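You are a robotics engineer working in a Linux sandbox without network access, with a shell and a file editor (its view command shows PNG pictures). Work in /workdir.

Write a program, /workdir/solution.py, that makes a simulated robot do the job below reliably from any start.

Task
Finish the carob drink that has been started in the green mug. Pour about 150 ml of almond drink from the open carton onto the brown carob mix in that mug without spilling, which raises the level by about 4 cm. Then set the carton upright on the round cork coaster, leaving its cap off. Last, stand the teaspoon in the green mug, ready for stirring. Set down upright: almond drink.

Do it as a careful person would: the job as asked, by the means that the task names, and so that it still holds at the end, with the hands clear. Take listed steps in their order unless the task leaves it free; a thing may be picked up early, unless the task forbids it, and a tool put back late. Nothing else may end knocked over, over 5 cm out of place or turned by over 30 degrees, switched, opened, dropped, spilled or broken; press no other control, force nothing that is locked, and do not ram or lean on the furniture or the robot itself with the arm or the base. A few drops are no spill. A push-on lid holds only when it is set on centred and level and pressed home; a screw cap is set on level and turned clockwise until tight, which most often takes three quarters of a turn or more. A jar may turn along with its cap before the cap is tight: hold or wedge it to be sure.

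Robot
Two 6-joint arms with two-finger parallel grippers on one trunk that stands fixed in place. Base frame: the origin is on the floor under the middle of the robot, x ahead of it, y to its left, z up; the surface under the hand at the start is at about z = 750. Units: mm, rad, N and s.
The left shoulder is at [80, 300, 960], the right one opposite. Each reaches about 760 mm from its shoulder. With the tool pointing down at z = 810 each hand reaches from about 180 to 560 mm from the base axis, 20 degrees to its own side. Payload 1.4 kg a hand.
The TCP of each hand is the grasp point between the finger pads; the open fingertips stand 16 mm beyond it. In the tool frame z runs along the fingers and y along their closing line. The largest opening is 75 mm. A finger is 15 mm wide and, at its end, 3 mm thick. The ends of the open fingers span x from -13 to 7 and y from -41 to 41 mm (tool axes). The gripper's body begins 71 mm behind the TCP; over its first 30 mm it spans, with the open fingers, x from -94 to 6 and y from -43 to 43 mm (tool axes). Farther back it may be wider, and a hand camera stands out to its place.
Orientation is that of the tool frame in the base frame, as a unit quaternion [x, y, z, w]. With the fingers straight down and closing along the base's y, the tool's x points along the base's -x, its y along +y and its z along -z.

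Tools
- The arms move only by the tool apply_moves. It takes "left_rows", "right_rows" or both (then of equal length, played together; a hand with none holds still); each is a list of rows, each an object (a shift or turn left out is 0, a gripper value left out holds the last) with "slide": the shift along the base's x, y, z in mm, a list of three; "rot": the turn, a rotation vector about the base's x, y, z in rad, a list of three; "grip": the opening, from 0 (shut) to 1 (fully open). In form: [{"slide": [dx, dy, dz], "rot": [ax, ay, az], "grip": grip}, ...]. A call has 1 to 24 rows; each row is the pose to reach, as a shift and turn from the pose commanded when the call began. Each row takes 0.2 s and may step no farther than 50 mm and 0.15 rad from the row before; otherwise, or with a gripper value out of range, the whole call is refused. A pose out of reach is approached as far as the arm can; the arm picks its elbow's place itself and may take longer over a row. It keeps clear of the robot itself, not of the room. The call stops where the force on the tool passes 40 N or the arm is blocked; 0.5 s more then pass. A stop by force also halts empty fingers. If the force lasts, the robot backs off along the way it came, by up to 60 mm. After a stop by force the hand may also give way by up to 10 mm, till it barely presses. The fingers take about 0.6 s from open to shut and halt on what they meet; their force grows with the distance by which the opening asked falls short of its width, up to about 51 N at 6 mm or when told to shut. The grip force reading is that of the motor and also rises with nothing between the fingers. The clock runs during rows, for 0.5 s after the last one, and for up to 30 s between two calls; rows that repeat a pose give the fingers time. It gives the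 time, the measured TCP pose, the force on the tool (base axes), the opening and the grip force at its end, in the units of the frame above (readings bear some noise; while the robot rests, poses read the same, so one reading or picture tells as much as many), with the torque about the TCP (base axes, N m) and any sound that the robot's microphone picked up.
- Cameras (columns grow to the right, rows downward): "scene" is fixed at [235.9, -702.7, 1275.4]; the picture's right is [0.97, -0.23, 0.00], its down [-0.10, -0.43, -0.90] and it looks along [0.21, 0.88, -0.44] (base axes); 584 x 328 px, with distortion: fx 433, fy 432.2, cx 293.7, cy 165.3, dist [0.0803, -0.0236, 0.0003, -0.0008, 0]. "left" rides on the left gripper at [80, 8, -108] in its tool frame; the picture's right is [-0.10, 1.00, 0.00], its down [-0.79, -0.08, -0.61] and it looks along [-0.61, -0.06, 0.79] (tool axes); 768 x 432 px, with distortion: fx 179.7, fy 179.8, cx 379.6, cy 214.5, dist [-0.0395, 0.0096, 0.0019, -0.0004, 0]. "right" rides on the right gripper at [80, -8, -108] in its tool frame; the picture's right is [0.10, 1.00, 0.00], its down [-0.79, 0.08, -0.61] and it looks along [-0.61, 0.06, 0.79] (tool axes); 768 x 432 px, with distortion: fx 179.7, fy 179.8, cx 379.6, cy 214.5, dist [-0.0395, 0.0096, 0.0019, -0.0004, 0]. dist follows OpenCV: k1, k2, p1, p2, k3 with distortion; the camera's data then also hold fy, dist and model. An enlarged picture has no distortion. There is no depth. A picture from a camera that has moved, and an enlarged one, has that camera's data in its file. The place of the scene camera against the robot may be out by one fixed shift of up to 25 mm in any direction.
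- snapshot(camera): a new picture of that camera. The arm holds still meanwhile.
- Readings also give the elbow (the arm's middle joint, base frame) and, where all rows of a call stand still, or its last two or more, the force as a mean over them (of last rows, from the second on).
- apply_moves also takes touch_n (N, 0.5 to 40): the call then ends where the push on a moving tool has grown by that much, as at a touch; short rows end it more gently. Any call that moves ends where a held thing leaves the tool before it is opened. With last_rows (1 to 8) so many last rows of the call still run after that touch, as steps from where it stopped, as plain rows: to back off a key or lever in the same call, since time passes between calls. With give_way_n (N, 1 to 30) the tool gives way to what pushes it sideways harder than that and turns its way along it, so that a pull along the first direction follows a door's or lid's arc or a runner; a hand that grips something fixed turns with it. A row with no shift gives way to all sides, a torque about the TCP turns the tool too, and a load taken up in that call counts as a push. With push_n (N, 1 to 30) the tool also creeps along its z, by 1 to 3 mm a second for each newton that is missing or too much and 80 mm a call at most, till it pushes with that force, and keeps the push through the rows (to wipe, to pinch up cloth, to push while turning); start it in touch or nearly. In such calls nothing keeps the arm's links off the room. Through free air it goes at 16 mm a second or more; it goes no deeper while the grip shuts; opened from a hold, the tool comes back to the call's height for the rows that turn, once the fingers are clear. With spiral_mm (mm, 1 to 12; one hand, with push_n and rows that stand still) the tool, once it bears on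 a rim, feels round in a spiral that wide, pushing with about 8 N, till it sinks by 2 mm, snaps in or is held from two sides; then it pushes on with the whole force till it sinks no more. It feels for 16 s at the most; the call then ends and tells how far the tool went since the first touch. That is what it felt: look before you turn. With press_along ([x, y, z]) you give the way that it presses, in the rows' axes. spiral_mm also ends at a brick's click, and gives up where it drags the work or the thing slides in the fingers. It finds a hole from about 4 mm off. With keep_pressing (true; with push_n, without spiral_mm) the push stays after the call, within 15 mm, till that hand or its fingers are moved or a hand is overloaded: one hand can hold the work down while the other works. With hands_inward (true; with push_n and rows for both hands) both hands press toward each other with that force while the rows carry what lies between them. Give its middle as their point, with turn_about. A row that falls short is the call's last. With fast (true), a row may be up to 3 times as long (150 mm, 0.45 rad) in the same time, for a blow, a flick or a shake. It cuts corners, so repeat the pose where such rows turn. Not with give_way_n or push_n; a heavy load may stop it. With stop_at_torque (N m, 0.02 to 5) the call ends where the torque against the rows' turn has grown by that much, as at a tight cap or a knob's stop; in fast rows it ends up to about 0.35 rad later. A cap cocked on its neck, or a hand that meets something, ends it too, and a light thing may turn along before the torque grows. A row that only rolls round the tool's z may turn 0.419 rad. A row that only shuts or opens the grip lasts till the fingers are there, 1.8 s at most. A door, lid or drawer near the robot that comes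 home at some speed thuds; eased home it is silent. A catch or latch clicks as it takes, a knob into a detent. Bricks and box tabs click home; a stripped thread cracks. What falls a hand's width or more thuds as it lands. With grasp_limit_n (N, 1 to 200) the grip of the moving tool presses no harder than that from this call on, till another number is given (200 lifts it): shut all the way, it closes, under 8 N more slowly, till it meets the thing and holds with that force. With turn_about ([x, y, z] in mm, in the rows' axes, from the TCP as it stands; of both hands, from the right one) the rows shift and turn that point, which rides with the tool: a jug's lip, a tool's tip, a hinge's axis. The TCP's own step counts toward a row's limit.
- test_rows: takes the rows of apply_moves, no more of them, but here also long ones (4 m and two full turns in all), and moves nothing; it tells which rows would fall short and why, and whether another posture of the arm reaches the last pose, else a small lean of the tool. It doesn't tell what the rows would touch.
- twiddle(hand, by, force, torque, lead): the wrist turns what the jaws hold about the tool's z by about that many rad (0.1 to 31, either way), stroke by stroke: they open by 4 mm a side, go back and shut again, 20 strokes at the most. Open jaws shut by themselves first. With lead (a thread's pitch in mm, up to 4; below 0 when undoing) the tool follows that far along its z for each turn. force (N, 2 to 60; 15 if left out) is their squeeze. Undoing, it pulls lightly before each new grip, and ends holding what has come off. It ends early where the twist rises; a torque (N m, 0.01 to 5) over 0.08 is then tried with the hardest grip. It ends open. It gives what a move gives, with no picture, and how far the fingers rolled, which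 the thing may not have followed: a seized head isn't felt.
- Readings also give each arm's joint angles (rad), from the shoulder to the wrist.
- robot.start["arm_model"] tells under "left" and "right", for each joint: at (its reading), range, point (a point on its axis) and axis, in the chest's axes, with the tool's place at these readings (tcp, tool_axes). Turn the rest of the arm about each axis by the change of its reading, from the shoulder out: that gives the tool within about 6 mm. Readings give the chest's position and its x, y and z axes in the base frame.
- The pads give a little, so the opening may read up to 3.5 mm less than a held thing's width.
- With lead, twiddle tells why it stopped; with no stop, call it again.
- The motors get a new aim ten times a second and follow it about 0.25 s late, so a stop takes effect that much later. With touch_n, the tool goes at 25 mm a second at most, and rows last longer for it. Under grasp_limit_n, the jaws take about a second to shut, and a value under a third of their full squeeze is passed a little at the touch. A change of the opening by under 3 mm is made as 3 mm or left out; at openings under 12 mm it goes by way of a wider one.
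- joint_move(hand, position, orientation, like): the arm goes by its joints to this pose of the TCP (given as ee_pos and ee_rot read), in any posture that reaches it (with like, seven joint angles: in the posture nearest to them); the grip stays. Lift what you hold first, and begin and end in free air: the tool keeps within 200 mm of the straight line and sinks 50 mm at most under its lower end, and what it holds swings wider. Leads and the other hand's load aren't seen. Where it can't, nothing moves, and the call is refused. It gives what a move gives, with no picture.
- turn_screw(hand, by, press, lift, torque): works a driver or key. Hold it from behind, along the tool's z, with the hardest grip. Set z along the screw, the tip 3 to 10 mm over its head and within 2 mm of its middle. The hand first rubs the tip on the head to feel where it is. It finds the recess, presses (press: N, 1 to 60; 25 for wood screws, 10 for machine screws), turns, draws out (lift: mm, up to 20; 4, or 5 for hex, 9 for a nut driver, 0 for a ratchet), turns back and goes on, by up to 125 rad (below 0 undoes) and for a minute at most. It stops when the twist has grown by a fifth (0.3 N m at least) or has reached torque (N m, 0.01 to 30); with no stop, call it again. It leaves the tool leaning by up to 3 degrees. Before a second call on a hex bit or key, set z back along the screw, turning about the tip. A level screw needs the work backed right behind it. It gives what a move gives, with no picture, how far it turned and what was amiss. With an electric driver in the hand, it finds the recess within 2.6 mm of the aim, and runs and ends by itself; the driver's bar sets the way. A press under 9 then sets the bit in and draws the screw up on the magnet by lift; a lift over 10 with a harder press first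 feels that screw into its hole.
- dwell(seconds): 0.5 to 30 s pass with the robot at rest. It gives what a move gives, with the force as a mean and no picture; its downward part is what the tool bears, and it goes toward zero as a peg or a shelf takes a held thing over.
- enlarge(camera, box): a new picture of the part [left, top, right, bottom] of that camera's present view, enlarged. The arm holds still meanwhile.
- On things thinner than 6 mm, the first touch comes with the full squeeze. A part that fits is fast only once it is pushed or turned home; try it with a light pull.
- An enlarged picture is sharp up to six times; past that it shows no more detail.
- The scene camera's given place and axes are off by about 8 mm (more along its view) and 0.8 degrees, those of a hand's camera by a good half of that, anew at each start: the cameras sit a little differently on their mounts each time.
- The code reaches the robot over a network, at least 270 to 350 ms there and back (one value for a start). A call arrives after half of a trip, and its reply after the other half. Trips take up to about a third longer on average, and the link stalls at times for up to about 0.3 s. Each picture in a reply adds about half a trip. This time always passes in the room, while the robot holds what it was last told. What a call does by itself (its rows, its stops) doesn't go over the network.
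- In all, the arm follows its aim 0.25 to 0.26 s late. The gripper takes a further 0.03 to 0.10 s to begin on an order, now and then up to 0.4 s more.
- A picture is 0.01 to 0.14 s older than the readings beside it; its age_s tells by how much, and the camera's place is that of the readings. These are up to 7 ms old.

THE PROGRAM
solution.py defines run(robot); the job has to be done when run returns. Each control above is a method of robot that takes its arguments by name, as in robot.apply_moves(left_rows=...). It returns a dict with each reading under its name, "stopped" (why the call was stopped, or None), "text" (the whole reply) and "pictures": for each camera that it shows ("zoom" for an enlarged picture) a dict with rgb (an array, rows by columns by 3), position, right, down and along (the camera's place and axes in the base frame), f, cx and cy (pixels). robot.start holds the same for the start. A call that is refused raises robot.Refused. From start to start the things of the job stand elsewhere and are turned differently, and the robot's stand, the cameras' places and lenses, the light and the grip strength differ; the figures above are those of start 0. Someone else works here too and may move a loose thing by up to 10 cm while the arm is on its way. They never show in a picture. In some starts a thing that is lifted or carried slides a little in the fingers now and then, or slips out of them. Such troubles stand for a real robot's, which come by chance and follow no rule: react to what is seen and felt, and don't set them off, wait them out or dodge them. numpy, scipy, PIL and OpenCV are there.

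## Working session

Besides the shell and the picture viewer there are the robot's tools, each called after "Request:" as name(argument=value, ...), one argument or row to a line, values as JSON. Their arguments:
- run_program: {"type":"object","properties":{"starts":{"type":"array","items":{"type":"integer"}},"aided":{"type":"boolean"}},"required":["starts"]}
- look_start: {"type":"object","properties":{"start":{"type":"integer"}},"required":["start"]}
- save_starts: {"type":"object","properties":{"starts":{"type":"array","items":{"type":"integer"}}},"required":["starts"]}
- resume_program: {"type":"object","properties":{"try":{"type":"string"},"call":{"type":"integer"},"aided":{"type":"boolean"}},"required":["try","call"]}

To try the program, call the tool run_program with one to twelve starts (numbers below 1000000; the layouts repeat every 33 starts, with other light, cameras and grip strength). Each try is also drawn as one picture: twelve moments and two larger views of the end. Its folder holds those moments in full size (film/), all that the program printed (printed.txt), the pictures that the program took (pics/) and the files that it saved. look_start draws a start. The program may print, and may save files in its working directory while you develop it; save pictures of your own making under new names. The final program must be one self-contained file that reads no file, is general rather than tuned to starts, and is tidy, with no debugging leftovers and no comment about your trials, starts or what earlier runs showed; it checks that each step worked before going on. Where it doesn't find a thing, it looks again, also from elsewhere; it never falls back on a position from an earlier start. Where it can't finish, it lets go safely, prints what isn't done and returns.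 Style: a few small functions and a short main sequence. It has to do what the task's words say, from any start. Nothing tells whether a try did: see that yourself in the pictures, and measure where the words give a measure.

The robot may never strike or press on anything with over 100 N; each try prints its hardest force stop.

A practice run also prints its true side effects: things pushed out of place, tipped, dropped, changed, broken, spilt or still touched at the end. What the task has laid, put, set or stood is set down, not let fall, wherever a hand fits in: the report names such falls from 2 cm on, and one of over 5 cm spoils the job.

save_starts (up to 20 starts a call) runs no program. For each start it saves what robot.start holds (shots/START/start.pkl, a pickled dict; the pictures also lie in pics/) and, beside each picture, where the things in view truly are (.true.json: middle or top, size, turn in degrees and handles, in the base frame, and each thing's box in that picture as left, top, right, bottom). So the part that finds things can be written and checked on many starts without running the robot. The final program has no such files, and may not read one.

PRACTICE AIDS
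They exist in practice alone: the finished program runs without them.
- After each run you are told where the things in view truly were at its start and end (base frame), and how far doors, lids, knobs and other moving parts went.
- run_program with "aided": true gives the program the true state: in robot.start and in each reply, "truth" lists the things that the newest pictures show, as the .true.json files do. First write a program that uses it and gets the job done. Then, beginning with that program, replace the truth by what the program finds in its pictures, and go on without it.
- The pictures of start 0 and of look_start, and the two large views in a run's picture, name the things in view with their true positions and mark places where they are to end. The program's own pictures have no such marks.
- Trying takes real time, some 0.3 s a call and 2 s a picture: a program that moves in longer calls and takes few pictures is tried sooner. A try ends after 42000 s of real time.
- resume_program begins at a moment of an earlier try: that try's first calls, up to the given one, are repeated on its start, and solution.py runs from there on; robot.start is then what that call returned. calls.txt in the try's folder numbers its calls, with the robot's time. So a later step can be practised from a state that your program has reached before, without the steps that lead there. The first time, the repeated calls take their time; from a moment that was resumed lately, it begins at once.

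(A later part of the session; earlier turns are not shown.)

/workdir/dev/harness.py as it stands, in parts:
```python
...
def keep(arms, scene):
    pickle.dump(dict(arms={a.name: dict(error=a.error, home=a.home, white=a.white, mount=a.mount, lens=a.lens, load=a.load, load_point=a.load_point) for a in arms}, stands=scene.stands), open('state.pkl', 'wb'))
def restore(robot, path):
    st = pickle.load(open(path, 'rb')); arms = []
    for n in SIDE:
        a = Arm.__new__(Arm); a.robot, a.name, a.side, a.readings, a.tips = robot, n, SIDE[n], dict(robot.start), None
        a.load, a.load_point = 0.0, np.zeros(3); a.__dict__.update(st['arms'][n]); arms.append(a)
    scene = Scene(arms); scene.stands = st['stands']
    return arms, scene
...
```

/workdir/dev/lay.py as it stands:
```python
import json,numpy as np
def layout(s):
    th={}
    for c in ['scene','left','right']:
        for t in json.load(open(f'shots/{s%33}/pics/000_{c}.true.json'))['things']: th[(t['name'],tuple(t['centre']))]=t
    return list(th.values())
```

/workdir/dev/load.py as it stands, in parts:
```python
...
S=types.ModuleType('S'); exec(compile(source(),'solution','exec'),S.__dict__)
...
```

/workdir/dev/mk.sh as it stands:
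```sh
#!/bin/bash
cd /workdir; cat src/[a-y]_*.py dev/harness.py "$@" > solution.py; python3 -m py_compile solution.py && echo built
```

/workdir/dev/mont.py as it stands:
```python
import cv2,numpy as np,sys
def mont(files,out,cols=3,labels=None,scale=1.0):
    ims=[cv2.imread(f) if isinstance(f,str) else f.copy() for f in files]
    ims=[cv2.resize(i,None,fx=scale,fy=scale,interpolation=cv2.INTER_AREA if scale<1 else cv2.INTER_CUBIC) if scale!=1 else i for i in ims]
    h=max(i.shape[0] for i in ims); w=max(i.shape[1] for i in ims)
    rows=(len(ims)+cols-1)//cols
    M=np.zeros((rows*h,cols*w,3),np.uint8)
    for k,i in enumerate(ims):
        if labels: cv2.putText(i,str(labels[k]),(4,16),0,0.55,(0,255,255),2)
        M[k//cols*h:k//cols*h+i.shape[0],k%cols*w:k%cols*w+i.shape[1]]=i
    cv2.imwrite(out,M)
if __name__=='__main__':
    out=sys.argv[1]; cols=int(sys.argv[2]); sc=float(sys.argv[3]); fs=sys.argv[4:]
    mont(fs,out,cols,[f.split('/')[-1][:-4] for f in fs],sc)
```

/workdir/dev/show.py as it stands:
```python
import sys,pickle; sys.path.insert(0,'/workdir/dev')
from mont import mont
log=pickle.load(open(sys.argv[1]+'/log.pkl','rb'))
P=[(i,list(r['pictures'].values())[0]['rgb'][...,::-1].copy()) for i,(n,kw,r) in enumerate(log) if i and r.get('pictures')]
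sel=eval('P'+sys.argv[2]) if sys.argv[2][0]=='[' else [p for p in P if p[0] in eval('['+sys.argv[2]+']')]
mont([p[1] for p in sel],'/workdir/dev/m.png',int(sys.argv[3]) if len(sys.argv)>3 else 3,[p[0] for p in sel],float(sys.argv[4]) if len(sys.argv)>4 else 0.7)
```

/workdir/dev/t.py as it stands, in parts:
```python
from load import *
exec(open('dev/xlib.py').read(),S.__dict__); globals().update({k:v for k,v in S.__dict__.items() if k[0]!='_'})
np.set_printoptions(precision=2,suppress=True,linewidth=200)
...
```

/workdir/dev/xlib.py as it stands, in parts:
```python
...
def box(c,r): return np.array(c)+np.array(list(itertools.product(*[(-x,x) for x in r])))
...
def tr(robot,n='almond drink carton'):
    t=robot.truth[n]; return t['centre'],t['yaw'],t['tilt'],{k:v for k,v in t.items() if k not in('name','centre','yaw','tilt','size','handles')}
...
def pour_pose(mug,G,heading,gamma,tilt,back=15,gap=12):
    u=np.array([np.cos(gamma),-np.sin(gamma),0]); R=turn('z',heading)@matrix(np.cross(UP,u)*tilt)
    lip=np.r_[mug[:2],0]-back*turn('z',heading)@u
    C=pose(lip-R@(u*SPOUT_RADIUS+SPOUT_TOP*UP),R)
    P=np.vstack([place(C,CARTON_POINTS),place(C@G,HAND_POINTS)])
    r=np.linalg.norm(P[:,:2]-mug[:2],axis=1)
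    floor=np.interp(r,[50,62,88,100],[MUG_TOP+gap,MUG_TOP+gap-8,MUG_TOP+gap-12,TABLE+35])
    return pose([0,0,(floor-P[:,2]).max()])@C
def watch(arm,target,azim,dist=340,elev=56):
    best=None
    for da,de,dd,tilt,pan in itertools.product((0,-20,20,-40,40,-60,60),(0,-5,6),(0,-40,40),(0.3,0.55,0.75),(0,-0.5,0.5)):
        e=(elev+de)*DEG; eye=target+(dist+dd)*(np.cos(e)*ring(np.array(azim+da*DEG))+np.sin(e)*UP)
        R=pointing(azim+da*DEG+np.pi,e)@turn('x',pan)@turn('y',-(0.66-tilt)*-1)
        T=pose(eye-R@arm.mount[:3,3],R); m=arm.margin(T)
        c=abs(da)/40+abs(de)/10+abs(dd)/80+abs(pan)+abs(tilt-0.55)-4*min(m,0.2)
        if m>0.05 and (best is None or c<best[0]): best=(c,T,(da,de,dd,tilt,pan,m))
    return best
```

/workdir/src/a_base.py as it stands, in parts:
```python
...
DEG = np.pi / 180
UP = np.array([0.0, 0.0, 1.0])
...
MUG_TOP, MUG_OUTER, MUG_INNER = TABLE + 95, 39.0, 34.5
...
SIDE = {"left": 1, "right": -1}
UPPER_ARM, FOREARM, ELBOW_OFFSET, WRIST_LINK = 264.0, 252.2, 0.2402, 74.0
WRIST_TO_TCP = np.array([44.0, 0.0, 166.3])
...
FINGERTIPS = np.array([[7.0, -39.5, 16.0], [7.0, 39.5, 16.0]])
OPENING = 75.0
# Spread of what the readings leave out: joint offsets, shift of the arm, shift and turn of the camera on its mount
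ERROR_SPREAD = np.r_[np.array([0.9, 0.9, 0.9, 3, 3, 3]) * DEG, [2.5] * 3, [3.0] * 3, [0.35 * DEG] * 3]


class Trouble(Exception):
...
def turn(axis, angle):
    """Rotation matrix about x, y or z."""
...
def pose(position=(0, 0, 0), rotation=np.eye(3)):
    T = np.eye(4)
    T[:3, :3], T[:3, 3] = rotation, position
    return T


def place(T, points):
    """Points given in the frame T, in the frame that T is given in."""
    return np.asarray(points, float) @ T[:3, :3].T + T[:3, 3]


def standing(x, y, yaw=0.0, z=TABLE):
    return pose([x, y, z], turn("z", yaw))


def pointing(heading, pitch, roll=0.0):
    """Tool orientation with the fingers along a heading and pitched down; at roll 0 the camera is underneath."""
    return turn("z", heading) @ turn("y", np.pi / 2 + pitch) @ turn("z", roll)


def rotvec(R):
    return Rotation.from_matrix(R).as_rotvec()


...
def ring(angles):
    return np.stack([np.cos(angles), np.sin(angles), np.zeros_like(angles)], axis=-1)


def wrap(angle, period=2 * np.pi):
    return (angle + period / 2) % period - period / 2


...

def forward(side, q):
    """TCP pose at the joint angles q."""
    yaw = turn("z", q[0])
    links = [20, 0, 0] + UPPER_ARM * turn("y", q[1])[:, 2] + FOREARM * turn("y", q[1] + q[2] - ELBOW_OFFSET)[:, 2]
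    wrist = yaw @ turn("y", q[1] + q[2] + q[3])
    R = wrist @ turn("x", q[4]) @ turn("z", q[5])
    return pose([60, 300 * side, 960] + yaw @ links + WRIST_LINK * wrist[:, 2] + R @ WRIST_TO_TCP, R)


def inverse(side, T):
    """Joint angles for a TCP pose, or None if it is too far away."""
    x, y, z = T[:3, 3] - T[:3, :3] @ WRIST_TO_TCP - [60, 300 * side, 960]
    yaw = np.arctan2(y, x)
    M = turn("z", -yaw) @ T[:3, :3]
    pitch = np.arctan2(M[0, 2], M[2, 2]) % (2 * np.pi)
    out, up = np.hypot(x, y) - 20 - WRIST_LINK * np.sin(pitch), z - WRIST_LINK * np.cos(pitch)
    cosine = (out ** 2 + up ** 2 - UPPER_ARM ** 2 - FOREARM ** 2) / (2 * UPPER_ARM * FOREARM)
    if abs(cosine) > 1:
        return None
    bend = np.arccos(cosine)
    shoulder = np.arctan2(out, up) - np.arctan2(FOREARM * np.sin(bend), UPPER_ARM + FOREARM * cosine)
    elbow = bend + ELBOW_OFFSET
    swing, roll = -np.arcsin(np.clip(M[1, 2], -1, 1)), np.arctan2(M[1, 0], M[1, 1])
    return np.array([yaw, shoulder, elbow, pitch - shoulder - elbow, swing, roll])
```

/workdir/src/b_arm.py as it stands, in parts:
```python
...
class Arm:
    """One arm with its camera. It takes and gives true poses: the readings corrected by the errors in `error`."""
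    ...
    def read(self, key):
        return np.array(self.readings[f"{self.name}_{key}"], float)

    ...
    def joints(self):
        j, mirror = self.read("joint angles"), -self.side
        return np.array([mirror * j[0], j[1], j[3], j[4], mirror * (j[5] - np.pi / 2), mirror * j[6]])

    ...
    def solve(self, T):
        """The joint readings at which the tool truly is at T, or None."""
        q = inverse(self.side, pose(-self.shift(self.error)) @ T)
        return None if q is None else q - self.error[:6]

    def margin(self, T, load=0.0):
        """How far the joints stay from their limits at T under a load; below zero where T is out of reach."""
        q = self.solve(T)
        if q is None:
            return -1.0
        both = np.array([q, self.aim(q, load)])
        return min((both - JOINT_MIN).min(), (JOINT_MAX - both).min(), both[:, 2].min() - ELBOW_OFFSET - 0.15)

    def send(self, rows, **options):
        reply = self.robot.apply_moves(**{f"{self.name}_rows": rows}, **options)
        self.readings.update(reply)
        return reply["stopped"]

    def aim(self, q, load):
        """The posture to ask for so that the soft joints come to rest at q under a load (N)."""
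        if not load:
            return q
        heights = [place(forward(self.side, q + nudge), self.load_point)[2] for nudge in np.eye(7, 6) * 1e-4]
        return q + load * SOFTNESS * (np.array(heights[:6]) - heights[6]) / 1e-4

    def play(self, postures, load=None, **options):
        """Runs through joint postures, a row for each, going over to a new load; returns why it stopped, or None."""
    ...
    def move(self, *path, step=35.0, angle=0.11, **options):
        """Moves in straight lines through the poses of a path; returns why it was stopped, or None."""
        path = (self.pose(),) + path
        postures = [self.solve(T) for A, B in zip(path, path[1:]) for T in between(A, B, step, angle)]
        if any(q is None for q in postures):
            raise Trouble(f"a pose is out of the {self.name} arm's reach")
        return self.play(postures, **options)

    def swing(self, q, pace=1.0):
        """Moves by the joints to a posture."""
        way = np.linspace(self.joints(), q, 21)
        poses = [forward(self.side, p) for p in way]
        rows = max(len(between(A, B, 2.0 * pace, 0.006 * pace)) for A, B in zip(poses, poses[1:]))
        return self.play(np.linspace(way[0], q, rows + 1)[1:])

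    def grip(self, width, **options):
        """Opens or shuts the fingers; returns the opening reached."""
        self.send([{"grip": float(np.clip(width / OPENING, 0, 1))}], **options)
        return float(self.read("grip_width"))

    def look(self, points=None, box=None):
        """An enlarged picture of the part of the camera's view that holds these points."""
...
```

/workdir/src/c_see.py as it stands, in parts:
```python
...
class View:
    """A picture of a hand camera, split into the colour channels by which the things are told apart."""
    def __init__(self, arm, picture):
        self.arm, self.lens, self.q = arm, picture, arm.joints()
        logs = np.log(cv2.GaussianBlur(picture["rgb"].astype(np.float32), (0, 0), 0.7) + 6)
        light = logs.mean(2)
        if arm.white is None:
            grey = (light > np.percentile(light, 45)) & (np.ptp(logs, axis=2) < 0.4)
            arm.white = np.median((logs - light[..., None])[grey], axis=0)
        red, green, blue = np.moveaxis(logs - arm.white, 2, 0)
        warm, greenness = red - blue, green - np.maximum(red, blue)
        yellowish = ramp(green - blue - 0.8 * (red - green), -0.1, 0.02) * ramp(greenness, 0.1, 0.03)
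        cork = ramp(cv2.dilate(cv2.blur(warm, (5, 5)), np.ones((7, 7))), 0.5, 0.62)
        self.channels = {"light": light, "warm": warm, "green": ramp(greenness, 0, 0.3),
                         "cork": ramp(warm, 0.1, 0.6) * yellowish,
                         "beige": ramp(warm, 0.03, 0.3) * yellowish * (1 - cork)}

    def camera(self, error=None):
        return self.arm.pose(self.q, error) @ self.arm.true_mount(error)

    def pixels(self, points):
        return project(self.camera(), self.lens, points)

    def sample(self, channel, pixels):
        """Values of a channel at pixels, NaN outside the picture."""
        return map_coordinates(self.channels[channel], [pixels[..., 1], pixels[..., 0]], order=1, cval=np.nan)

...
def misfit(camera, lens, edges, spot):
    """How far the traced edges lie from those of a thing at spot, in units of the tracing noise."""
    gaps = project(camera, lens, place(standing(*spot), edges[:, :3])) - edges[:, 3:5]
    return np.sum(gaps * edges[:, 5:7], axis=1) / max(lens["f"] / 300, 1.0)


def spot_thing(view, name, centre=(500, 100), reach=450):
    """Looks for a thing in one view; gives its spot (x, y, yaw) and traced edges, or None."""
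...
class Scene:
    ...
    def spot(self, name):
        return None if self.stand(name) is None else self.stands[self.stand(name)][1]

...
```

```bash
cd /workdir; python3 - <<'E'
import pickle,numpy as np
log=pickle.load(open('/workdir/runs/009_start27/log.pkl','rb'))
for i in range(4,15):
    n,kw,r=log[i]
    if 'left_rows' in kw: print(i,r['clock'],len(kw['left_rows']),np.round(kw['left_rows'][-1].get('slide',0),1),np.round(kw['left_rows'][-1].get('rot',0),3),r['left_ee_pos'],r['left_force'],r['left_wrist_torque'],r['stopped'])
print(log[10][2]['text'][:600])
print({k:v for k,v in log[16][2].items() if 'joint' in k or 'elbow' in k or 'pos' in k})
E
cat runs/009_start27/calls.txt | sed -n 8,14p; ls runs/009_start27 runs/009_start27/film
```

```text
4 76.5 1 0 0 [465.6, 183.0, 872.6] [-1.2, 0.1, 0.5] [-0.07, -0.16, 0.08] None
5 77.6 2 [12.2 -3.8 24.6] [-0.03  -0.087  0.002] [464.7, 181.6, 873.8] [0.7, 1.3, -6.7] [-0.08, -0.16, -0.03] None
6 78.8 2 [ 7.2 -0.9 14.8] [-0.019 -0.057 -0.   ] [465.1, 181.6, 874.1] [-1.4, 1.7, -2.2] [-0.03, -0.05, -0.05] None
7 80.0 2 [3.1 0.3 6.4] [-0.006 -0.026  0.   ] [465.6, 182.0, 874.6] [-2.2, 1.5, -3.7] [-0.05, -0.06, 0.02] None
8 81.2 2 [ 2.5 -0.   6.1] [-0.005 -0.024  0.   ] [466.1, 181.1, 874.9] [-1.6, 1.0, -1.9] [-0.02, 0.06, -0.05] None
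9 82.4 2 [2.2 0.8 5.3] [-0.006 -0.02   0.009] [466.7, 182.3, 874.8] [-5.6, 0.7, -0.7] [-0.05, 0.12, -0.03] None
10 84.1 2 [ 1.5 -0.4  6.1] [-0.006 -0.02   0.006] [466.8, 183.1, 872.6] [0.8, -0.8, 0.6] [-0.04, -0.05, -0.03] stopped in row 2 (left hand): the arm was blocked; the commanded pose is now the measured one
11 85.2 2 [ 0.9 -1.1  8.3] [-0.011 -0.025 -0.   ] [466.4, 183.0, 873.2] [6.1, -1.8, -6.6] [-0.04, -0.02, -0.07] None
12 87.5 7 [-14.    3.9 144.1] [-0.004 -0.011 -0.001] [430.2, 193.1, 963.1] [1.8, 0.8, -6.9] [-0.09, 0.03, -0.05] None
14 93.0 9 [  70.5 -108.7    5.8] [ 0.5   -0.188 -0.19 ] [502.5, 85.4, 966.6] [-4.7, 3.9, -7.0] [-0.19, 0.18, -0.1] None
clock: 84.1
left_ee_pos: [466.8, 183.1, 872.6]
left_ee_rot: [0.056, 0.805, -0.071, 0.586]
left_force: [0.8, -0.8, 0.6]
left_wrist_torque: [-0.04, -0.05, -0.03]
left_grip_width: 58.3
left_gripper_force: 20.8
left_joint angles: [0.319, 0.288, 0.0, 2.628, -1.033, 1.695, 0.089]
left_elbow: [150.2, 270.0, 1213.0]
right_ee_pos: [358.0, -294.8, 1160.0]
right_ee_rot: [-0.007, 0.949, 0.009, 0.314]
right_force: [0.1, -0.3, -1.3]
right_wrist_torque: [0.01, 0.02, 0.0]
right_grip_width: 74.9
right_gripper_force: 0.1
right_joint angles: [0.009, -0.103, 0.0, 1.244, 1.363, 1.555, -0.002]
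right_elbow: [52.8, -
{'left_ee_pos': [512.7, 92.6, 929.5], 'left_joint angles': [0.585, 0.325, 0.0, 2.128, -0.44, 1.915, -0.522], 'left_elbow': [147.1, 242.0, 1210.1], 'right_ee_pos': [442.1, -5.8, 1063.3], 'right_joint angles': [0.66, 0.578, 0.0, 0.787, 1.216, 1.585, 0.007], 'right_elbow': [189.9, -198.9, 1180.9], "left joints allow a turn about the tool's z of": [0.0, -2.618], 'chest position': [0.1, -0.0, 960.2]}
8 13.7 s enlarge
9 19.5 s apply_moves
10 19.8 s enlarge
11 21.8 s apply_moves
12 22.0 s enlarge
13 22.5 s enlarge
14 26.3 s apply_moves
runs/009_start27:
G.pkl
calls.txt
film
film.png
log.pkl
pics
printed.txt
solution.py
state.pkl

runs/009_start27/film:
00_0s.png
01_13s.png
02_20s.png
03_35s.png
04_57s.png
05_63s.png
06_73s.png
07_79s.png
08_90s.png
09_102s.png
10_108s.png
11_118s.png
```

```bash
cd /workdir; python3 - <<'E'
s=open('src/a_base.py').read()
old=s[s.index('def forward(side'):s.index('def inverse(side')]
new='''def chain(side, q):
    """Shoulder, elbow and the two wrist points at the joint angles q, and the TCP's pose."""
    yaw = turn("z", q[0])
    wrist = yaw @ turn("y", q[1] + q[2] + q[3])
    links = [[60, 300 * side, 960] + 20 * yaw[:, 0], UPPER_ARM * yaw @ turn("y", q[1])[:, 2],
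             FOREARM * yaw @ turn("y", q[1] + q[2] - ELBOW_OFFSET)[:, 2], WRIST_LINK * wrist[:, 2]]
    points, R = np.cumsum(links, axis=0), wrist @ turn("x", q[4]) @ turn("z", q[5])
    return points, pose(points[3] + R @ WRIST_TO_TCP, R)


def forward(side, q):
    return chain(side, q)[1]


def body(side, q):
    """Balls (x, y, z, radius) that cover the arm and its hand."""
    points, T = chain(side, q)
    links = np.vstack([np.linspace(A, B, 6) for A, B in zip(points, points[1:])])
    return np.vstack([np.c_[links, np.full(len(links), 45.0)], np.c_[place(T, HAND_BALLS[:, :3]), HAND_BALLS[:, 3]]])


def gap(balls, others):
    """The least distance between two sets of balls."""
    return (np.linalg.norm(balls[:, None, :3] - others[:, :3], axis=2) - balls[:, 3:] - others[:, 3]).min()


'''
s=s.replace(old,new)
s=s.replace("OPENING = 75.0\n","""OPENING = 75.0
HAND_BALLS = np.array([[-44, 0, -135, 35], [-44, 0, -100, 38], [30, 0, -108, 15], [55, 4, -108, 12], [80, 8, -108, 20]]
                      + [[x, y, z, r] for y in (-36, 36) for x, z, r in
                         ((-72, -68, 28), (-44, -62, 28), (-14, -62, 28), (-20, -25, 20), (-3, 5, 12))], float)
""")
open('src/a_base.py','w').write(s)
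s=open('src/b_arm.py').read()
s=s.replace('''        self.readings.update(reply)
''','''        self.readings.update(reply)
        if "now the measured one" in (reply["stopped"] or ""):
            self.load = 0.0
''')
open('src/b_arm.py','w').write(s)
s=open('dev/xlib.py').read()
s=s[:s.index('def watch')]+'''def watch(arm,target,azim,others,dist=330,elev=56):
    opts=[]
    for da,de,dd,tilt,pan,roll in itertools.product((0,-20,20,-40,40,-60,60),(0,-5,6),(0,-50,50,100),(0.3,0.55,0.7),(0,-0.45,0.45,-0.9,0.9),(0,-0.6,0.6)):
        opts.append((abs(da)/40+abs(de)/10+abs(dd)/80+0.5*abs(pan)+abs(tilt-0.55)+0.3*abs(roll),da,de,dd,tilt,pan,roll))
    for c,da,de,dd,tilt,pan,roll in sorted(opts):
        e=(elev+de)*DEG; eye=target+(dist+dd)*(np.cos(e)*ring(np.array(azim+da*DEG))+np.sin(e)*UP)
        R=pointing(azim+da*DEG+np.pi,e,roll)@turn('x',pan)@turn('y',0.66-tilt)
        T=pose(eye-R@arm.mount[:3,3],R); m=arm.margin(T)
        if m>0.08 and gap(body(arm.side,arm.solve(T)),others)>50: return c,T,(da,de,dd,tilt,pan,roll,m)
'''
open('dev/xlib.py','w').write(s)
E
cat > dev/x3.py <<'E'
def main(robot):
    (L,R),scene=restore(robot,'/workdir/runs/007_start27/state.pkl')
    x,y,a=scene.spot('carton'); C=standing(x,y,wrap(a,np.pi)); G=pose([33-45,0,191-72],pointing(0,20*DEG))
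    R.swing(np.array([0,-0.08,1.18,1.4,0,0]))
    L.move(C@G); L.move(C@G)
    print(L.grip(0,grasp_limit_n=24),L.read('gripper_force'))
    T=L.pose(); G=np.linalg.inv(C)@T; q0=L.joints(); L.load_point=place(np.linalg.inv(G),[0,0,80])
    L.play([q0]*3+[L.solve(pose([0,0,z])@T) for z in(8,20)],load=8.5); print(L.pose()[:3,3]-T[:3,3],np.degrees(rotvec(L.pose()[:3,:3]@T[:3,:3].T)))
    mug=scene.spot('mug'); g=72*DEG
    h=max(np.arange(-120,80,5)*DEG,key=lambda h:min(L.margin(pour_pose(mug,G,h,g,t*DEG)@G,9) for t in(92,65,40)))
    L.move(pose([0,0,130])@T,step=20)
    qs=[L.solve(pour_pose(mug,G,h,g,t*DEG)@G) for t in(25,45,65,90)]
    w=watch(R,np.r_[mug[:2],MUG_TOP-20],h-g,np.vstack([body(1,x) for q in qs for x in(q,L.aim(q,9))])); print(w[2]); R.swing(R.solve(w[1]))
    def rep(C):
        E=L.pose()@np.linalg.inv(G); R.look(box(np.r_[mug[:2],850],[50,50,70])); t=tr(robot); lip=[11*np.cos(g),-11*np.sin(g),203]
        print('lip err',place(E,lip)-place(C,lip),'tilt',np.degrees(np.arccos([C[2,2],E[2,2]])),L.read('grip_width'),'| truth-est',t[0]-place(E,[0,0,101.5]),t[1],t[2],list(tr(robot,'mug')[3].items())[1:])
    for t in (30,45,52,56,60,62,64,66,68,70,72,74,76,78,60,30):
        C=pour_pose(mug,G,h,g,t*DEG); st=L.move(C@G,step=15,angle=0.03 if t>50 else 0.08); rep(C)
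        if st: break
        if t==45: keep([L,R],scene); pickle.dump((G,h),open('G.pkl','wb'))
    L.look(box=[0,0,768,432]); R.look(box(np.r_[mug[:2],830],[42,42,20]))
E
dev/mk.sh dev/xlib.py dev/x3.py
```

```text
built
```

Request:
resume_program(
  try="runs/007_start27",
  call=36,
  aided=true,
)

```text
start 27: the program ran to its end; ended at 116 s after 41 calls; force stops 0; side effects: almond carton is still touched; picture: runs/010_start27/film.png
truly, at the start (base frame, mm): almond drink carton middle [476.0, 183.0, 851.0], turned -10.0 degrees; mug middle [503.0, 33.0, 797.0], turned 102.0 degrees; coaster middle [609.0, 192.0, 753.0], turned 27.0 degrees; teaspoon middle [526.0, -219.0, 757.0], turned 7.0 degrees; lid middle [400.0, 370.0, 755.0], turned -90.0 degrees; kitchen scale tare button middle [522.0, 491.0, 769.0], slid to -0.0 (shut 0.0, open 2.0); lid middle [724.0, 325.0, 849.0], turned -75.0 degrees; napkin middle [611.0, -526.0, 752.0], its own corners [[539.0, -441.0, 751.0], [536.0, -453.0, 752.0], [544.0, -450.0, 753.0], [546.0, -449.0, 755.0]], 27% lying open; carob jar middle [724.0, 325.0, 801.0], turned -75.0 degrees; small dish middle [724.0, -295.0, 763.0], turned -90.0 degrees; kitchen scale middle [605.0, 550.0, 759.0], turned -87.0 degrees; small dish middle [764.0, 90.0, 763.0], turned -90.0 degrees
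truly, at the end (base frame, mm): almond drink carton middle [513.0, 87.0, 933.0], turned -28.0 degrees; mug middle [503.0, 33.0, 797.0], turned 102.0 degrees; coaster middle [609.0, 192.0, 753.0], turned 27.0 degrees; teaspoon middle [526.0, -219.0, 757.0], turned 7.0 degrees; small dish middle [764.0, 90.0, 763.0], turned -90.0 degrees; lid middle [724.0, 325.0, 849.0], turned -75.0 degrees; lid middle [400.0, 370.0, 755.0], turned -90.0 degrees; carob jar middle [724.0, 325.0, 801.0], turned -75.0 degrees; small dish middle [724.0, -295.0, 763.0], turned -90.0 degrees; painted mug middle [839.0, -48.0, 801.0], turned -90.0 degrees
truly, parts that move: kitchen scale tare button slides from 0 (shut) to 2 (open) mm: -0 at the start, -0 to -0 on the way, -0 at the end
58.3 21.0
[ 3.4 -1.2 26.2] [-0.8 -1.7 -0.1]
(0, -5, 0, 0.7, 0.45, 0.6, np.float64(0.19950339102146178))
lip err [-1.5  1.4  3.6] tilt [30. 30.] 58.3 | truth-est [-5.3 -2.3 -2.4] -26.0 30 []
lip err [ 5.6 -0.7  2.8] tilt [45.  44.9] 58.7 | truth-est [-3.5 -3.5 -1.5] -23.0 45 []
lip err [-0.7 -1.9  0.3] tilt [52.  52.1] 58.7 | truth-est [-3.  -4.1 -2.4] -22.0 52 []
lip err [-0.5  0.  -0.8] tilt [56.  56.1] 58.7 | truth-est [-3.5 -3.4 -2.9] -21.0 56 []
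lip err [-0.5  1.7 -3.8] tilt [60.  60.2] 58.7 | truth-est [-3.5 -4.3 -3.4] -20.0 60 []
lip err [-1.2  0.1 -1.3] tilt [62.  62.1] 58.7 | truth-est [-3.2 -4.  -3.6] -20.0 62 []
lip err [-0.9  1.1 -0.6] tilt [64.  64.1] 58.7 | truth-est [-2.8 -3.2 -3.1] -19.0 64 []
lip err [-0.4 -0.8  1.3] tilt [66. 66.] 58.7 | truth-est [-4.  -3.3 -3.7] -19.0 66 []
lip err [ 0.2  0.3 -1.3] tilt [68. 68.] 58.7 | truth-est [-3.4 -4.5 -4.3] -18.0 68 []
lip err [ 0.6  0.5 -0.2] tilt [70. 70.] 58.7 | truth-est [-2.8 -4.7 -3.7] -17.0 70 []
lip err [-0.2  0.1 -0.3] tilt [72.  72.2] 58.7 | truth-est [-3.1 -5.1 -3.1] -17.0 72 []
lip err [ 0.6 -1.7  3.1] tilt [74.  73.9] 58.7 | truth-est [-3.3 -4.6 -3.2] -17.0 74 []
lip err [-0.1  1.4 -1. ] tilt [76.  75.9] 58.7 | truth-est [-3.4 -4.5 -3.9] -15.0 76 []
lip err [-0.7 -0.3 -0.4] tilt [78.  77.9] 58.7 | truth-est [-3.4 -4.  -3.3] -15.0 79 []
lip err [ 2.5 -3.8 -5.3] tilt [60.  60.9] 58.7 | truth-est [-4.7 -6.1 -4.1] -21.0 61 []
lip err [-2.5  0.5 -2.3] tilt [30.  29.9] 58.7 | truth-est [-6.9 -4.3 -4.4] -28.0 31 []
```

```bash
cd /workdir; python3 dev/show.py runs/010_start27 "[2:]" 4 0.55
```

```text
(no output)
```

View /workdir/dev/m.png

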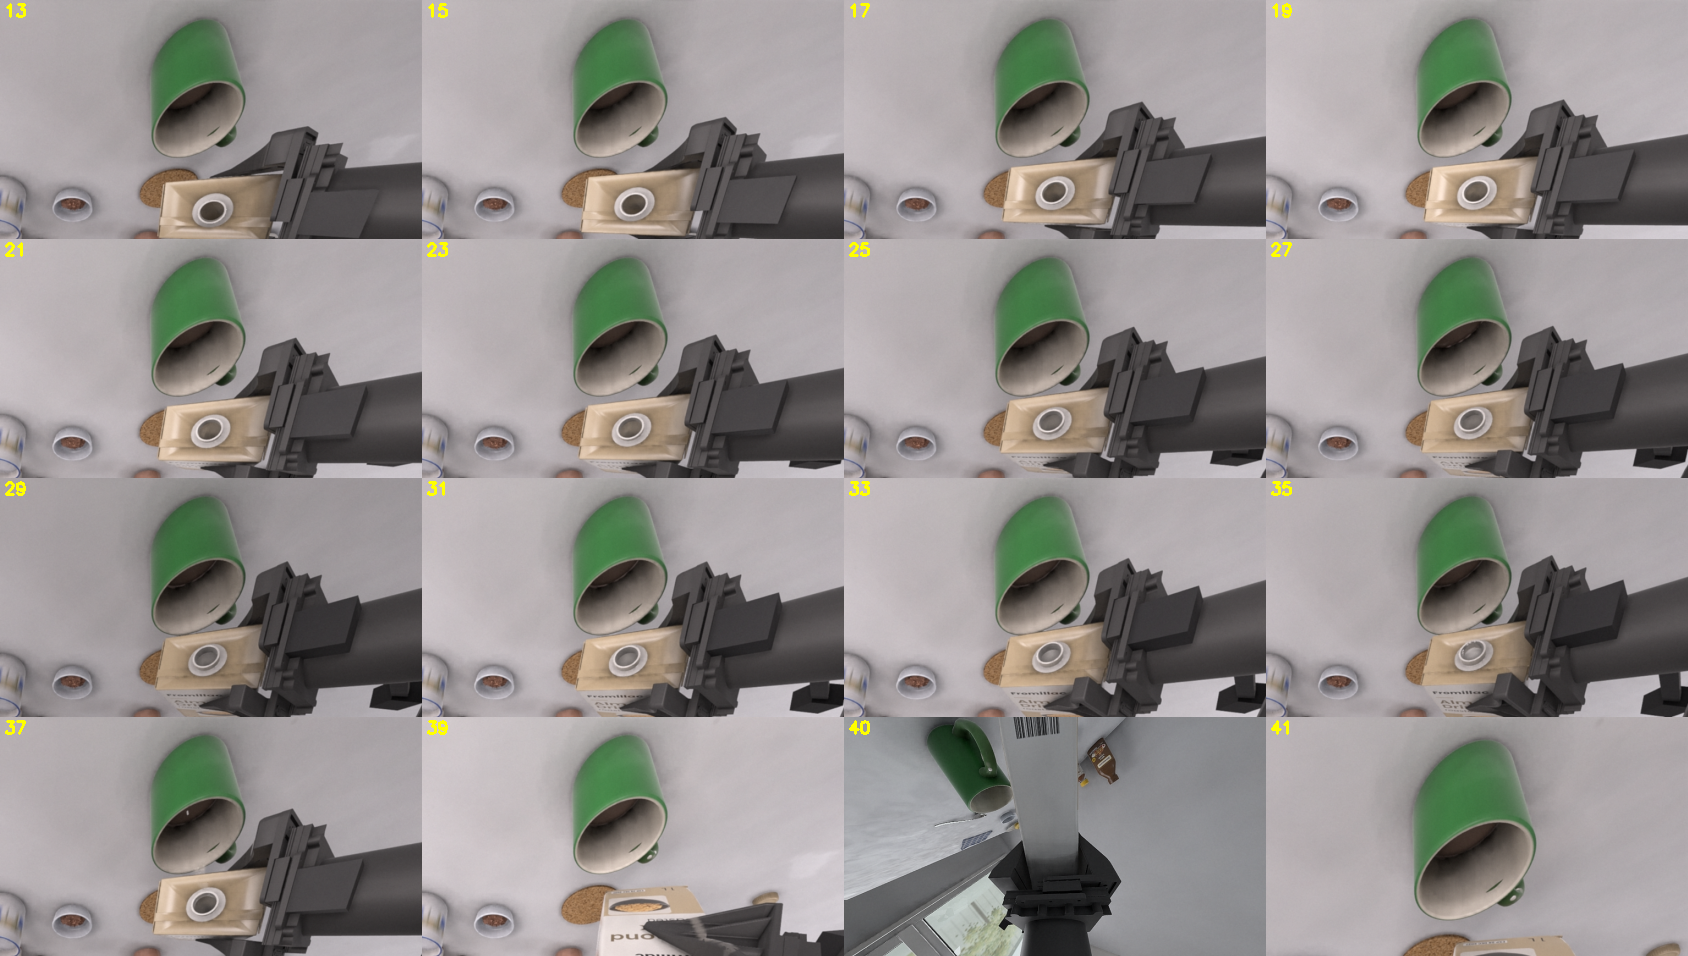

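```bash
cd /workdir; tail -9 runs/010_start27/calls.txt; cat > dev/x4.py <<'E'
def main(robot):
    (L,R),scene=restore(robot,'/workdir/runs/010_start27/state.pkl'); G,h=pickle.load(open('/workdir/runs/010_start27/G.pkl','rb'))
    mug=scene.spot('mug'); g=72*DEG
    def rep(C):
        E=L.pose()@np.linalg.inv(G); R.look(box(np.r_[mug[:2],850],[40,40,45])); lip=[11*np.cos(g),-11*np.sin(g),203]
        print(len(robot.log)-1,L.readings['clock'],'lip err',place(E,lip)-place(C,lip),'tilt',np.degrees(np.arccos([C[2,2],E[2,2]])),tr(robot)[2],list(tr(robot,'mug')[3].items())[1:])
    for t in (78,79,80,81,82,83,84,85,86,86,86,86,86,70,45):
        C=pour_pose(mug,G,h,g,t*DEG); st=L.move(C@G,step=15,angle=0.03 if t>75 else 0.08); rep(C)
        if t in(82,86): robot.enlarge(camera='scene',box=[200,130,330,230])
        if st: break
    R.look(box(np.r_[mug[:2],830],[42,42,20]))
E
dev/mk.sh dev/xlib.py dev/x4.py
```

```text
69 106.8 s enlarge
70 108.2 s apply_moves
71 108.5 s enlarge
72 111.8 s apply_moves
73 112.1 s enlarge
74 114.5 s apply_moves
75 114.8 s enlarge
76 115.2 s enlarge
77 115.7 s enlarge
built
```

Request:
resume_program(
  try="runs/010_start27",
  call=69,
  aided=true,
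)

```text
start 27: the program ran to its end; ended at 134 s after 37 calls; force stops 0; side effects: almond carton tipped; almond carton is still touched; picture: runs/011_start27/film.png
truly, at the start (base frame, mm): almond drink carton middle [476.0, 183.0, 851.0], turned -10.0 degrees; mug middle [503.0, 33.0, 797.0], turned 102.0 degrees; coaster middle [609.0, 192.0, 753.0], turned 27.0 degrees; teaspoon middle [526.0, -219.0, 757.0], turned 7.0 degrees; lid middle [400.0, 370.0, 755.0], turned -90.0 degrees; kitchen scale tare button middle [522.0, 491.0, 769.0], slid to -0.0 (shut 0.0, open 2.0); lid middle [724.0, 325.0, 849.0], turned -75.0 degrees; napkin middle [611.0, -526.0, 752.0], its own corners [[539.0, -441.0, 751.0], [536.0, -453.0, 752.0], [544.0, -450.0, 753.0], [546.0, -449.0, 755.0]], 27% lying open; carob jar middle [724.0, 325.0, 801.0], turned -75.0 degrees; small dish middle [724.0, -295.0, 763.0], turned -90.0 degrees; kitchen scale middle [605.0, 550.0, 759.0], turned -87.0 degrees; small dish middle [764.0, 90.0, 763.0], turned -90.0 degrees
truly, at the end (base frame, mm): almond drink carton middle [526.0, 101.0, 888.0], turned -26.0 degrees; mug middle [503.0, 33.0, 797.0], turned 102.0 degrees; coaster middle [609.0, 192.0, 753.0], turned 27.0 degrees; teaspoon middle [526.0, -219.0, 757.0], turned 7.0 degrees; small dish middle [764.0, 90.0, 763.0], turned -90.0 degrees; lid middle [724.0, 325.0, 849.0], turned -75.0 degrees; carob jar middle [724.0, 325.0, 801.0], turned -75.0 degrees; lid middle [400.0, 370.0, 755.0], turned -90.0 degrees; painted mug middle [839.0, -48.0, 801.0], turned -90.0 degrees; small dish middle [724.0, -295.0, 763.0], turned -90.0 degrees
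truly, parts that move: kitchen scale tare button slides from 0 (shut) to 2 (open) mm: -0 at the start, -0 to -0 on the way, -0 at the end; syrup bottle flip lid turns from 0 (shut) to 150 (open) degrees: -0 at the start, -0 to -0 on the way, -0 at the end
2 108.2 lip err [-1.4  0.9 -1.1] tilt [78. 78.] 78 []
4 109.8 lip err [ 0.3 -0.4 -0. ] tilt [79.  79.6] 80 []
6 111.3 lip err [ 0.3 -0.2  0.2] tilt [80.  79.9] 80 []
8 112.7 lip err [-0.2 -0.6 -1.8] tilt [81.  81.3] 82 []
10 114.2 lip err [1.4 0.8 2.3] tilt [82.  81.8] 82 []
13 116.1 lip err [0.4 0.6 1.8] tilt [83.  82.8] 83 []
15 117.5 lip err [-1.3 -1.5  1.6] tilt [84.  84.1] 84 []
17 119.0 lip err [-0.4 -0.  -2. ] tilt [85.  85.2] 85 []
19 120.5 lip err [ 0.6  1.  -0. ] tilt [86.  86.5] 87 []
22 122.4 lip err [ 0.9 -0.   1.4] tilt [86.  86.2] 87 []
25 124.2 lip err [1.4 0.1 1.5] tilt [86. 86.] 86 []
28 126.1 lip err [ 1.5 -1.4  1.8] tilt [86.  85.9] 86 []
31 128.0 lip err [ 1.8 -1.7  2.6] tilt [86. 86.] 86 []
34 130.5 lip err [ 1.8 -1.9 -0.9] tilt [70.  69.5] 70 []
36 133.0 lip err [ 2.2 -2.4  5.2] tilt [45.  44.4] 45 []
```

```bash
cd /workdir; python3 dev/show.py runs/011_start27 "[1:]" 5 0.45
```

```text
(no output)
```

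View /workdir/dev/m.png

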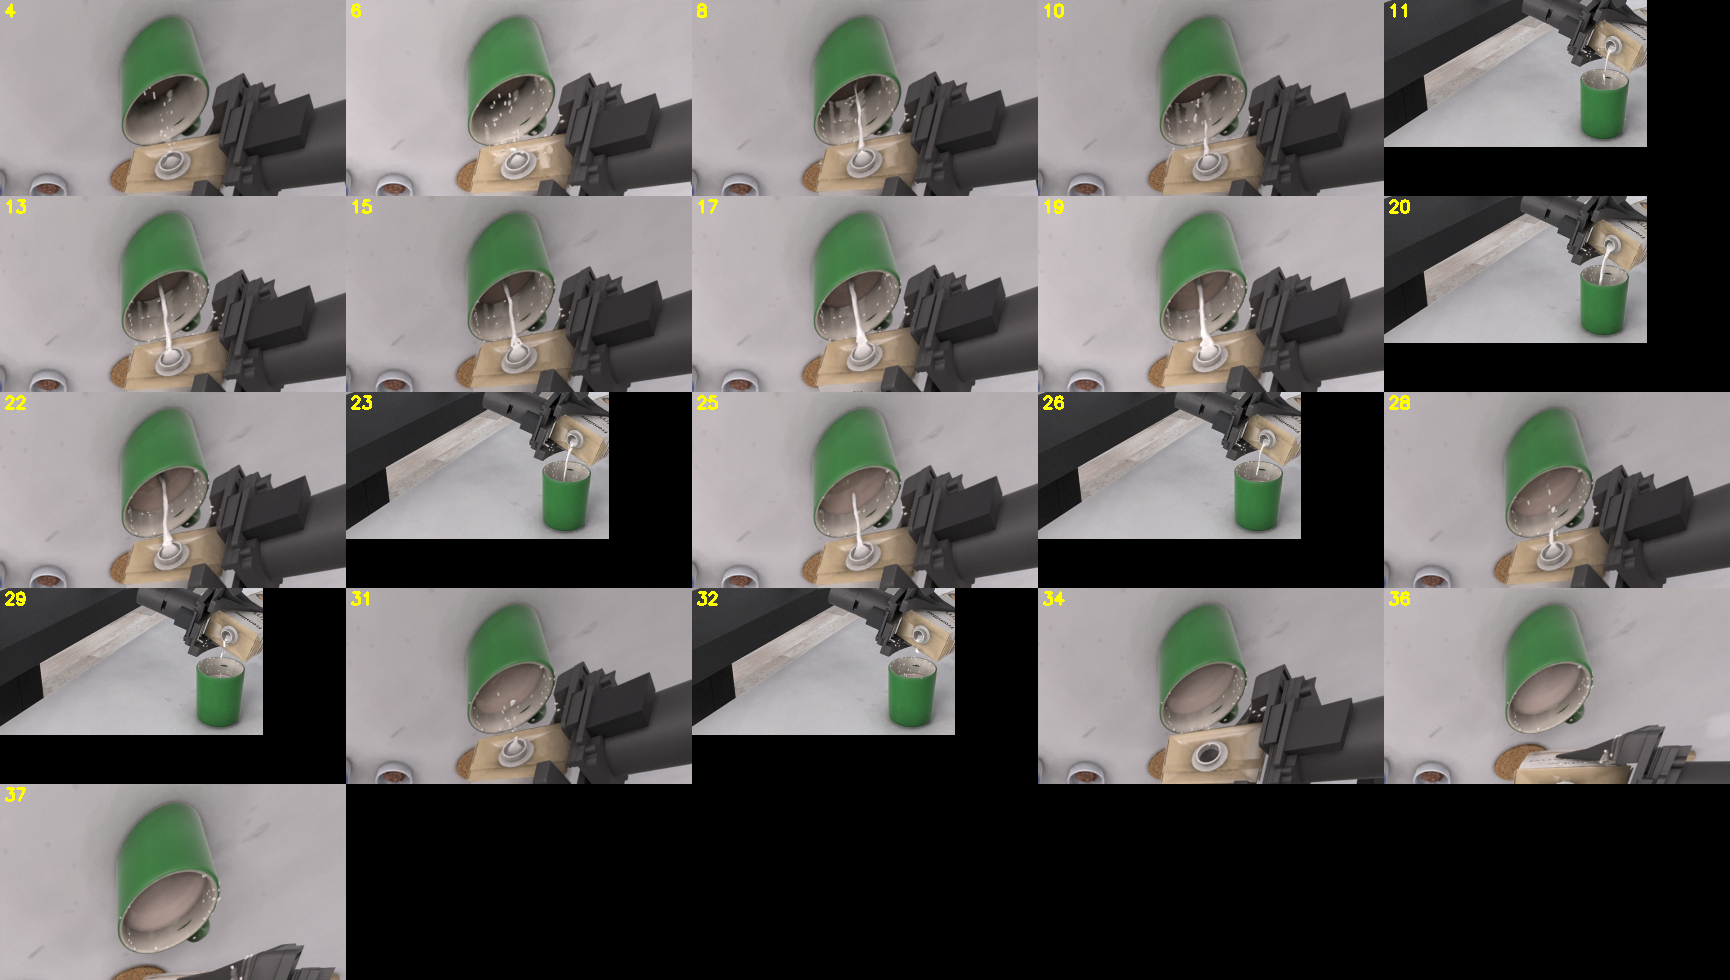

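```bash
cd /workdir; python3 - <<'E'
import sys,pickle; sys.path.insert(0,'/workdir/dev')
from mont import mont
log=pickle.load(open('runs/011_start27/log.pkl','rb'))
I=[6,13,17,22,28,37]
mont([log[i][2]['pictures']['zoom']['rgb'][130:435,220:560,::-1].copy() for i in I],'dev/m.png',3,I,1.6)
print(log[37][2]['text'][:900]); print(log[34][2]['pictures']['zoom']['f'])
E
```

```text
3.05 times; it has an f, cx and cy of its own
470.1
```

View /workdir/dev/m.png

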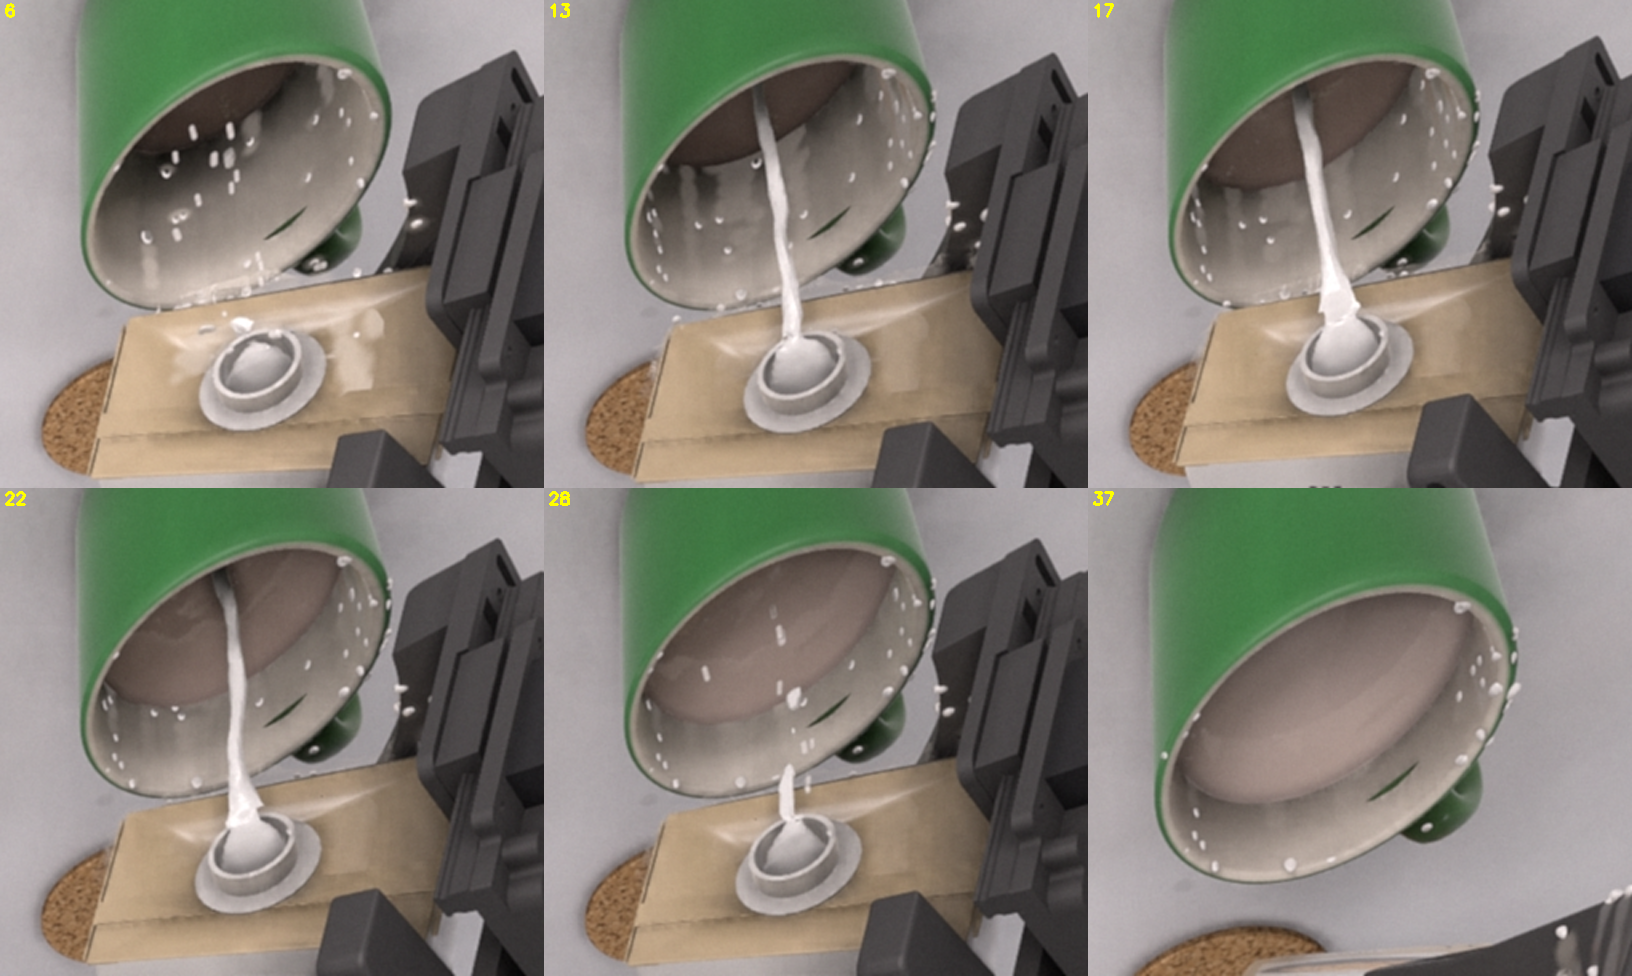

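```bash
cd /workdir; cat >> dev/load.py <<'E'
def arms_from(state,start):
    st=pickle.load(open(state,'rb')); arms={}
    for n in S.SIDE:
        a=S.Arm.__new__(S.Arm); a.name,a.side,a.readings,a.tips,a.load,a.load_point=n,S.SIDE[n],dict(start),None,0,np.zeros(3); a.__dict__.update(st['arms'][n]); arms[n]=a
    return arms,st['stands']
def replay(run,state):
    log=pickle.load(open(run+'/log.pkl','rb')); arms,stands=arms_from(state,log[0][2]); V={}; clock=0
    for i,(n,kw,r) in enumerate(log):
        clock=r.get('clock',clock)
        for a in arms.values(): a.readings.update({k:v for k,v in r.items() if k!='pictures'})
        if n=='enlarge' and kw['camera'] in arms:
            v=V[i]=S.View(arms[kw['camera']],r['pictures']['zoom']); v.clock=clock; v.truth=r.get('truth'); v.joints={h:a.joints() for h,a in arms.items()}
    return arms,stands,V
def plot(series,path='/workdir/dev/m.png',size=(500,1200)):
    import cv2
    im=np.full(size+(3,),255,np.uint8); X=np.concatenate([s[0] for s in series]); Y=np.concatenate([s[1] for s in series]); x0,x1,y0,y1=X.min(),X.max(),np.nanmin(Y),np.nanmax(Y)
    f=lambda x,y:np.c_[40+(x-x0)/(x1-x0)*(size[1]-60),size[0]-25-(y-y0)/(y1-y0)*(size[0]-40)].astype(np.int32)
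    for x in np.linspace(x0,x1,11): p=f(np.array([x]),np.array([y0]))[0]; cv2.line(im,(p[0],0),tuple(p),(220,220,220)); cv2.putText(im,f'{x:.3g}',(p[0]-10,size[0]-8),0,0.4,(0,0,0))
    for y in np.linspace(y0,y1,6): p=f(np.array([x0]),np.array([y]))[0]; cv2.line(im,(size[1],p[1]),tuple(p),(220,220,220)); cv2.putText(im,f'{y:.3g}',(0,p[1]),0,0.4,(0,0,0))
    for k,(x,y) in enumerate(series):
        c=cv2.applyColorMap(np.uint8([[255*k/max(len(series)-1,1)]]),cv2.COLORMAP_JET)[0,0]*0.8; ok=~np.isnan(y); cv2.polylines(im,[f(x[ok],y[ok])],False,c.tolist(),1,cv2.LINE_AA)
    if path: cv2.imwrite(path,im)
    return im
E
sed -i 's/self.channels = {"light": light, "warm": warm,/self.channels = {"light": light, "warm": warm, "pink": red + blue - 2 * green,/' src/c_see.py
cat > dev/t.py <<'E'
from load import *
import cv2
np.set_printoptions(precision=1,suppress=True,linewidth=200)
arms,stands,V=replay('runs/011_start27','runs/010_start27/state.pkl'); mug=[s for n,s in stands if n=='mug'][-1]
A=[];B=[]
for i,v in V.items():
    r=S.spot_thing(v,'mug',mug[:2],60); m=r[0]; eye=v.camera()[:3,3]; far=np.arctan2(*(m[:2]-eye[:2])[::-1])
    z=np.arange(5,92,0.5); an=far+np.radians(np.arange(-45,46,3)); P=S.ring(an)[None]*(33.2+0.035*z)[:,None,None]+z[:,None,None]*S.UP+[m[0],m[1],750]
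    t=(845-P[...,2])/(eye[2]-P[...,2]); X=P+(eye-P)*t[...,None]; vis=np.hypot(X[...,0]-m[0],X[...,1]-m[1])<35.5
    px=v.pixels(P); pk=np.where(vis,v.sample('pink',px),np.nan); li=np.where(vis,v.sample('light',px),np.nan)
    import warnings; warnings.simplefilter('ignore')
    A.append((z,np.nanmedian(pk,1))); B.append((z,np.nanmedian(li,1)))
    if i in(2,37): print(i,m,len(r[1]),np.median(abs(S.misfit(v.camera(),v.lens,r[1],m))),eye)
cv2.imwrite('dev/m.png',np.vstack([plot(A,None),plot(B,None)]))
E
python3 dev/t.py
```

```text
2 [507.1  20.2   0. ] 46 0.38326280047029193 [ 458.2 -186.8 1084.5]
37 [508.1  20.2   0. ] 49 0.42169498751282974 [ 458.7 -186.6 1084.6]
```

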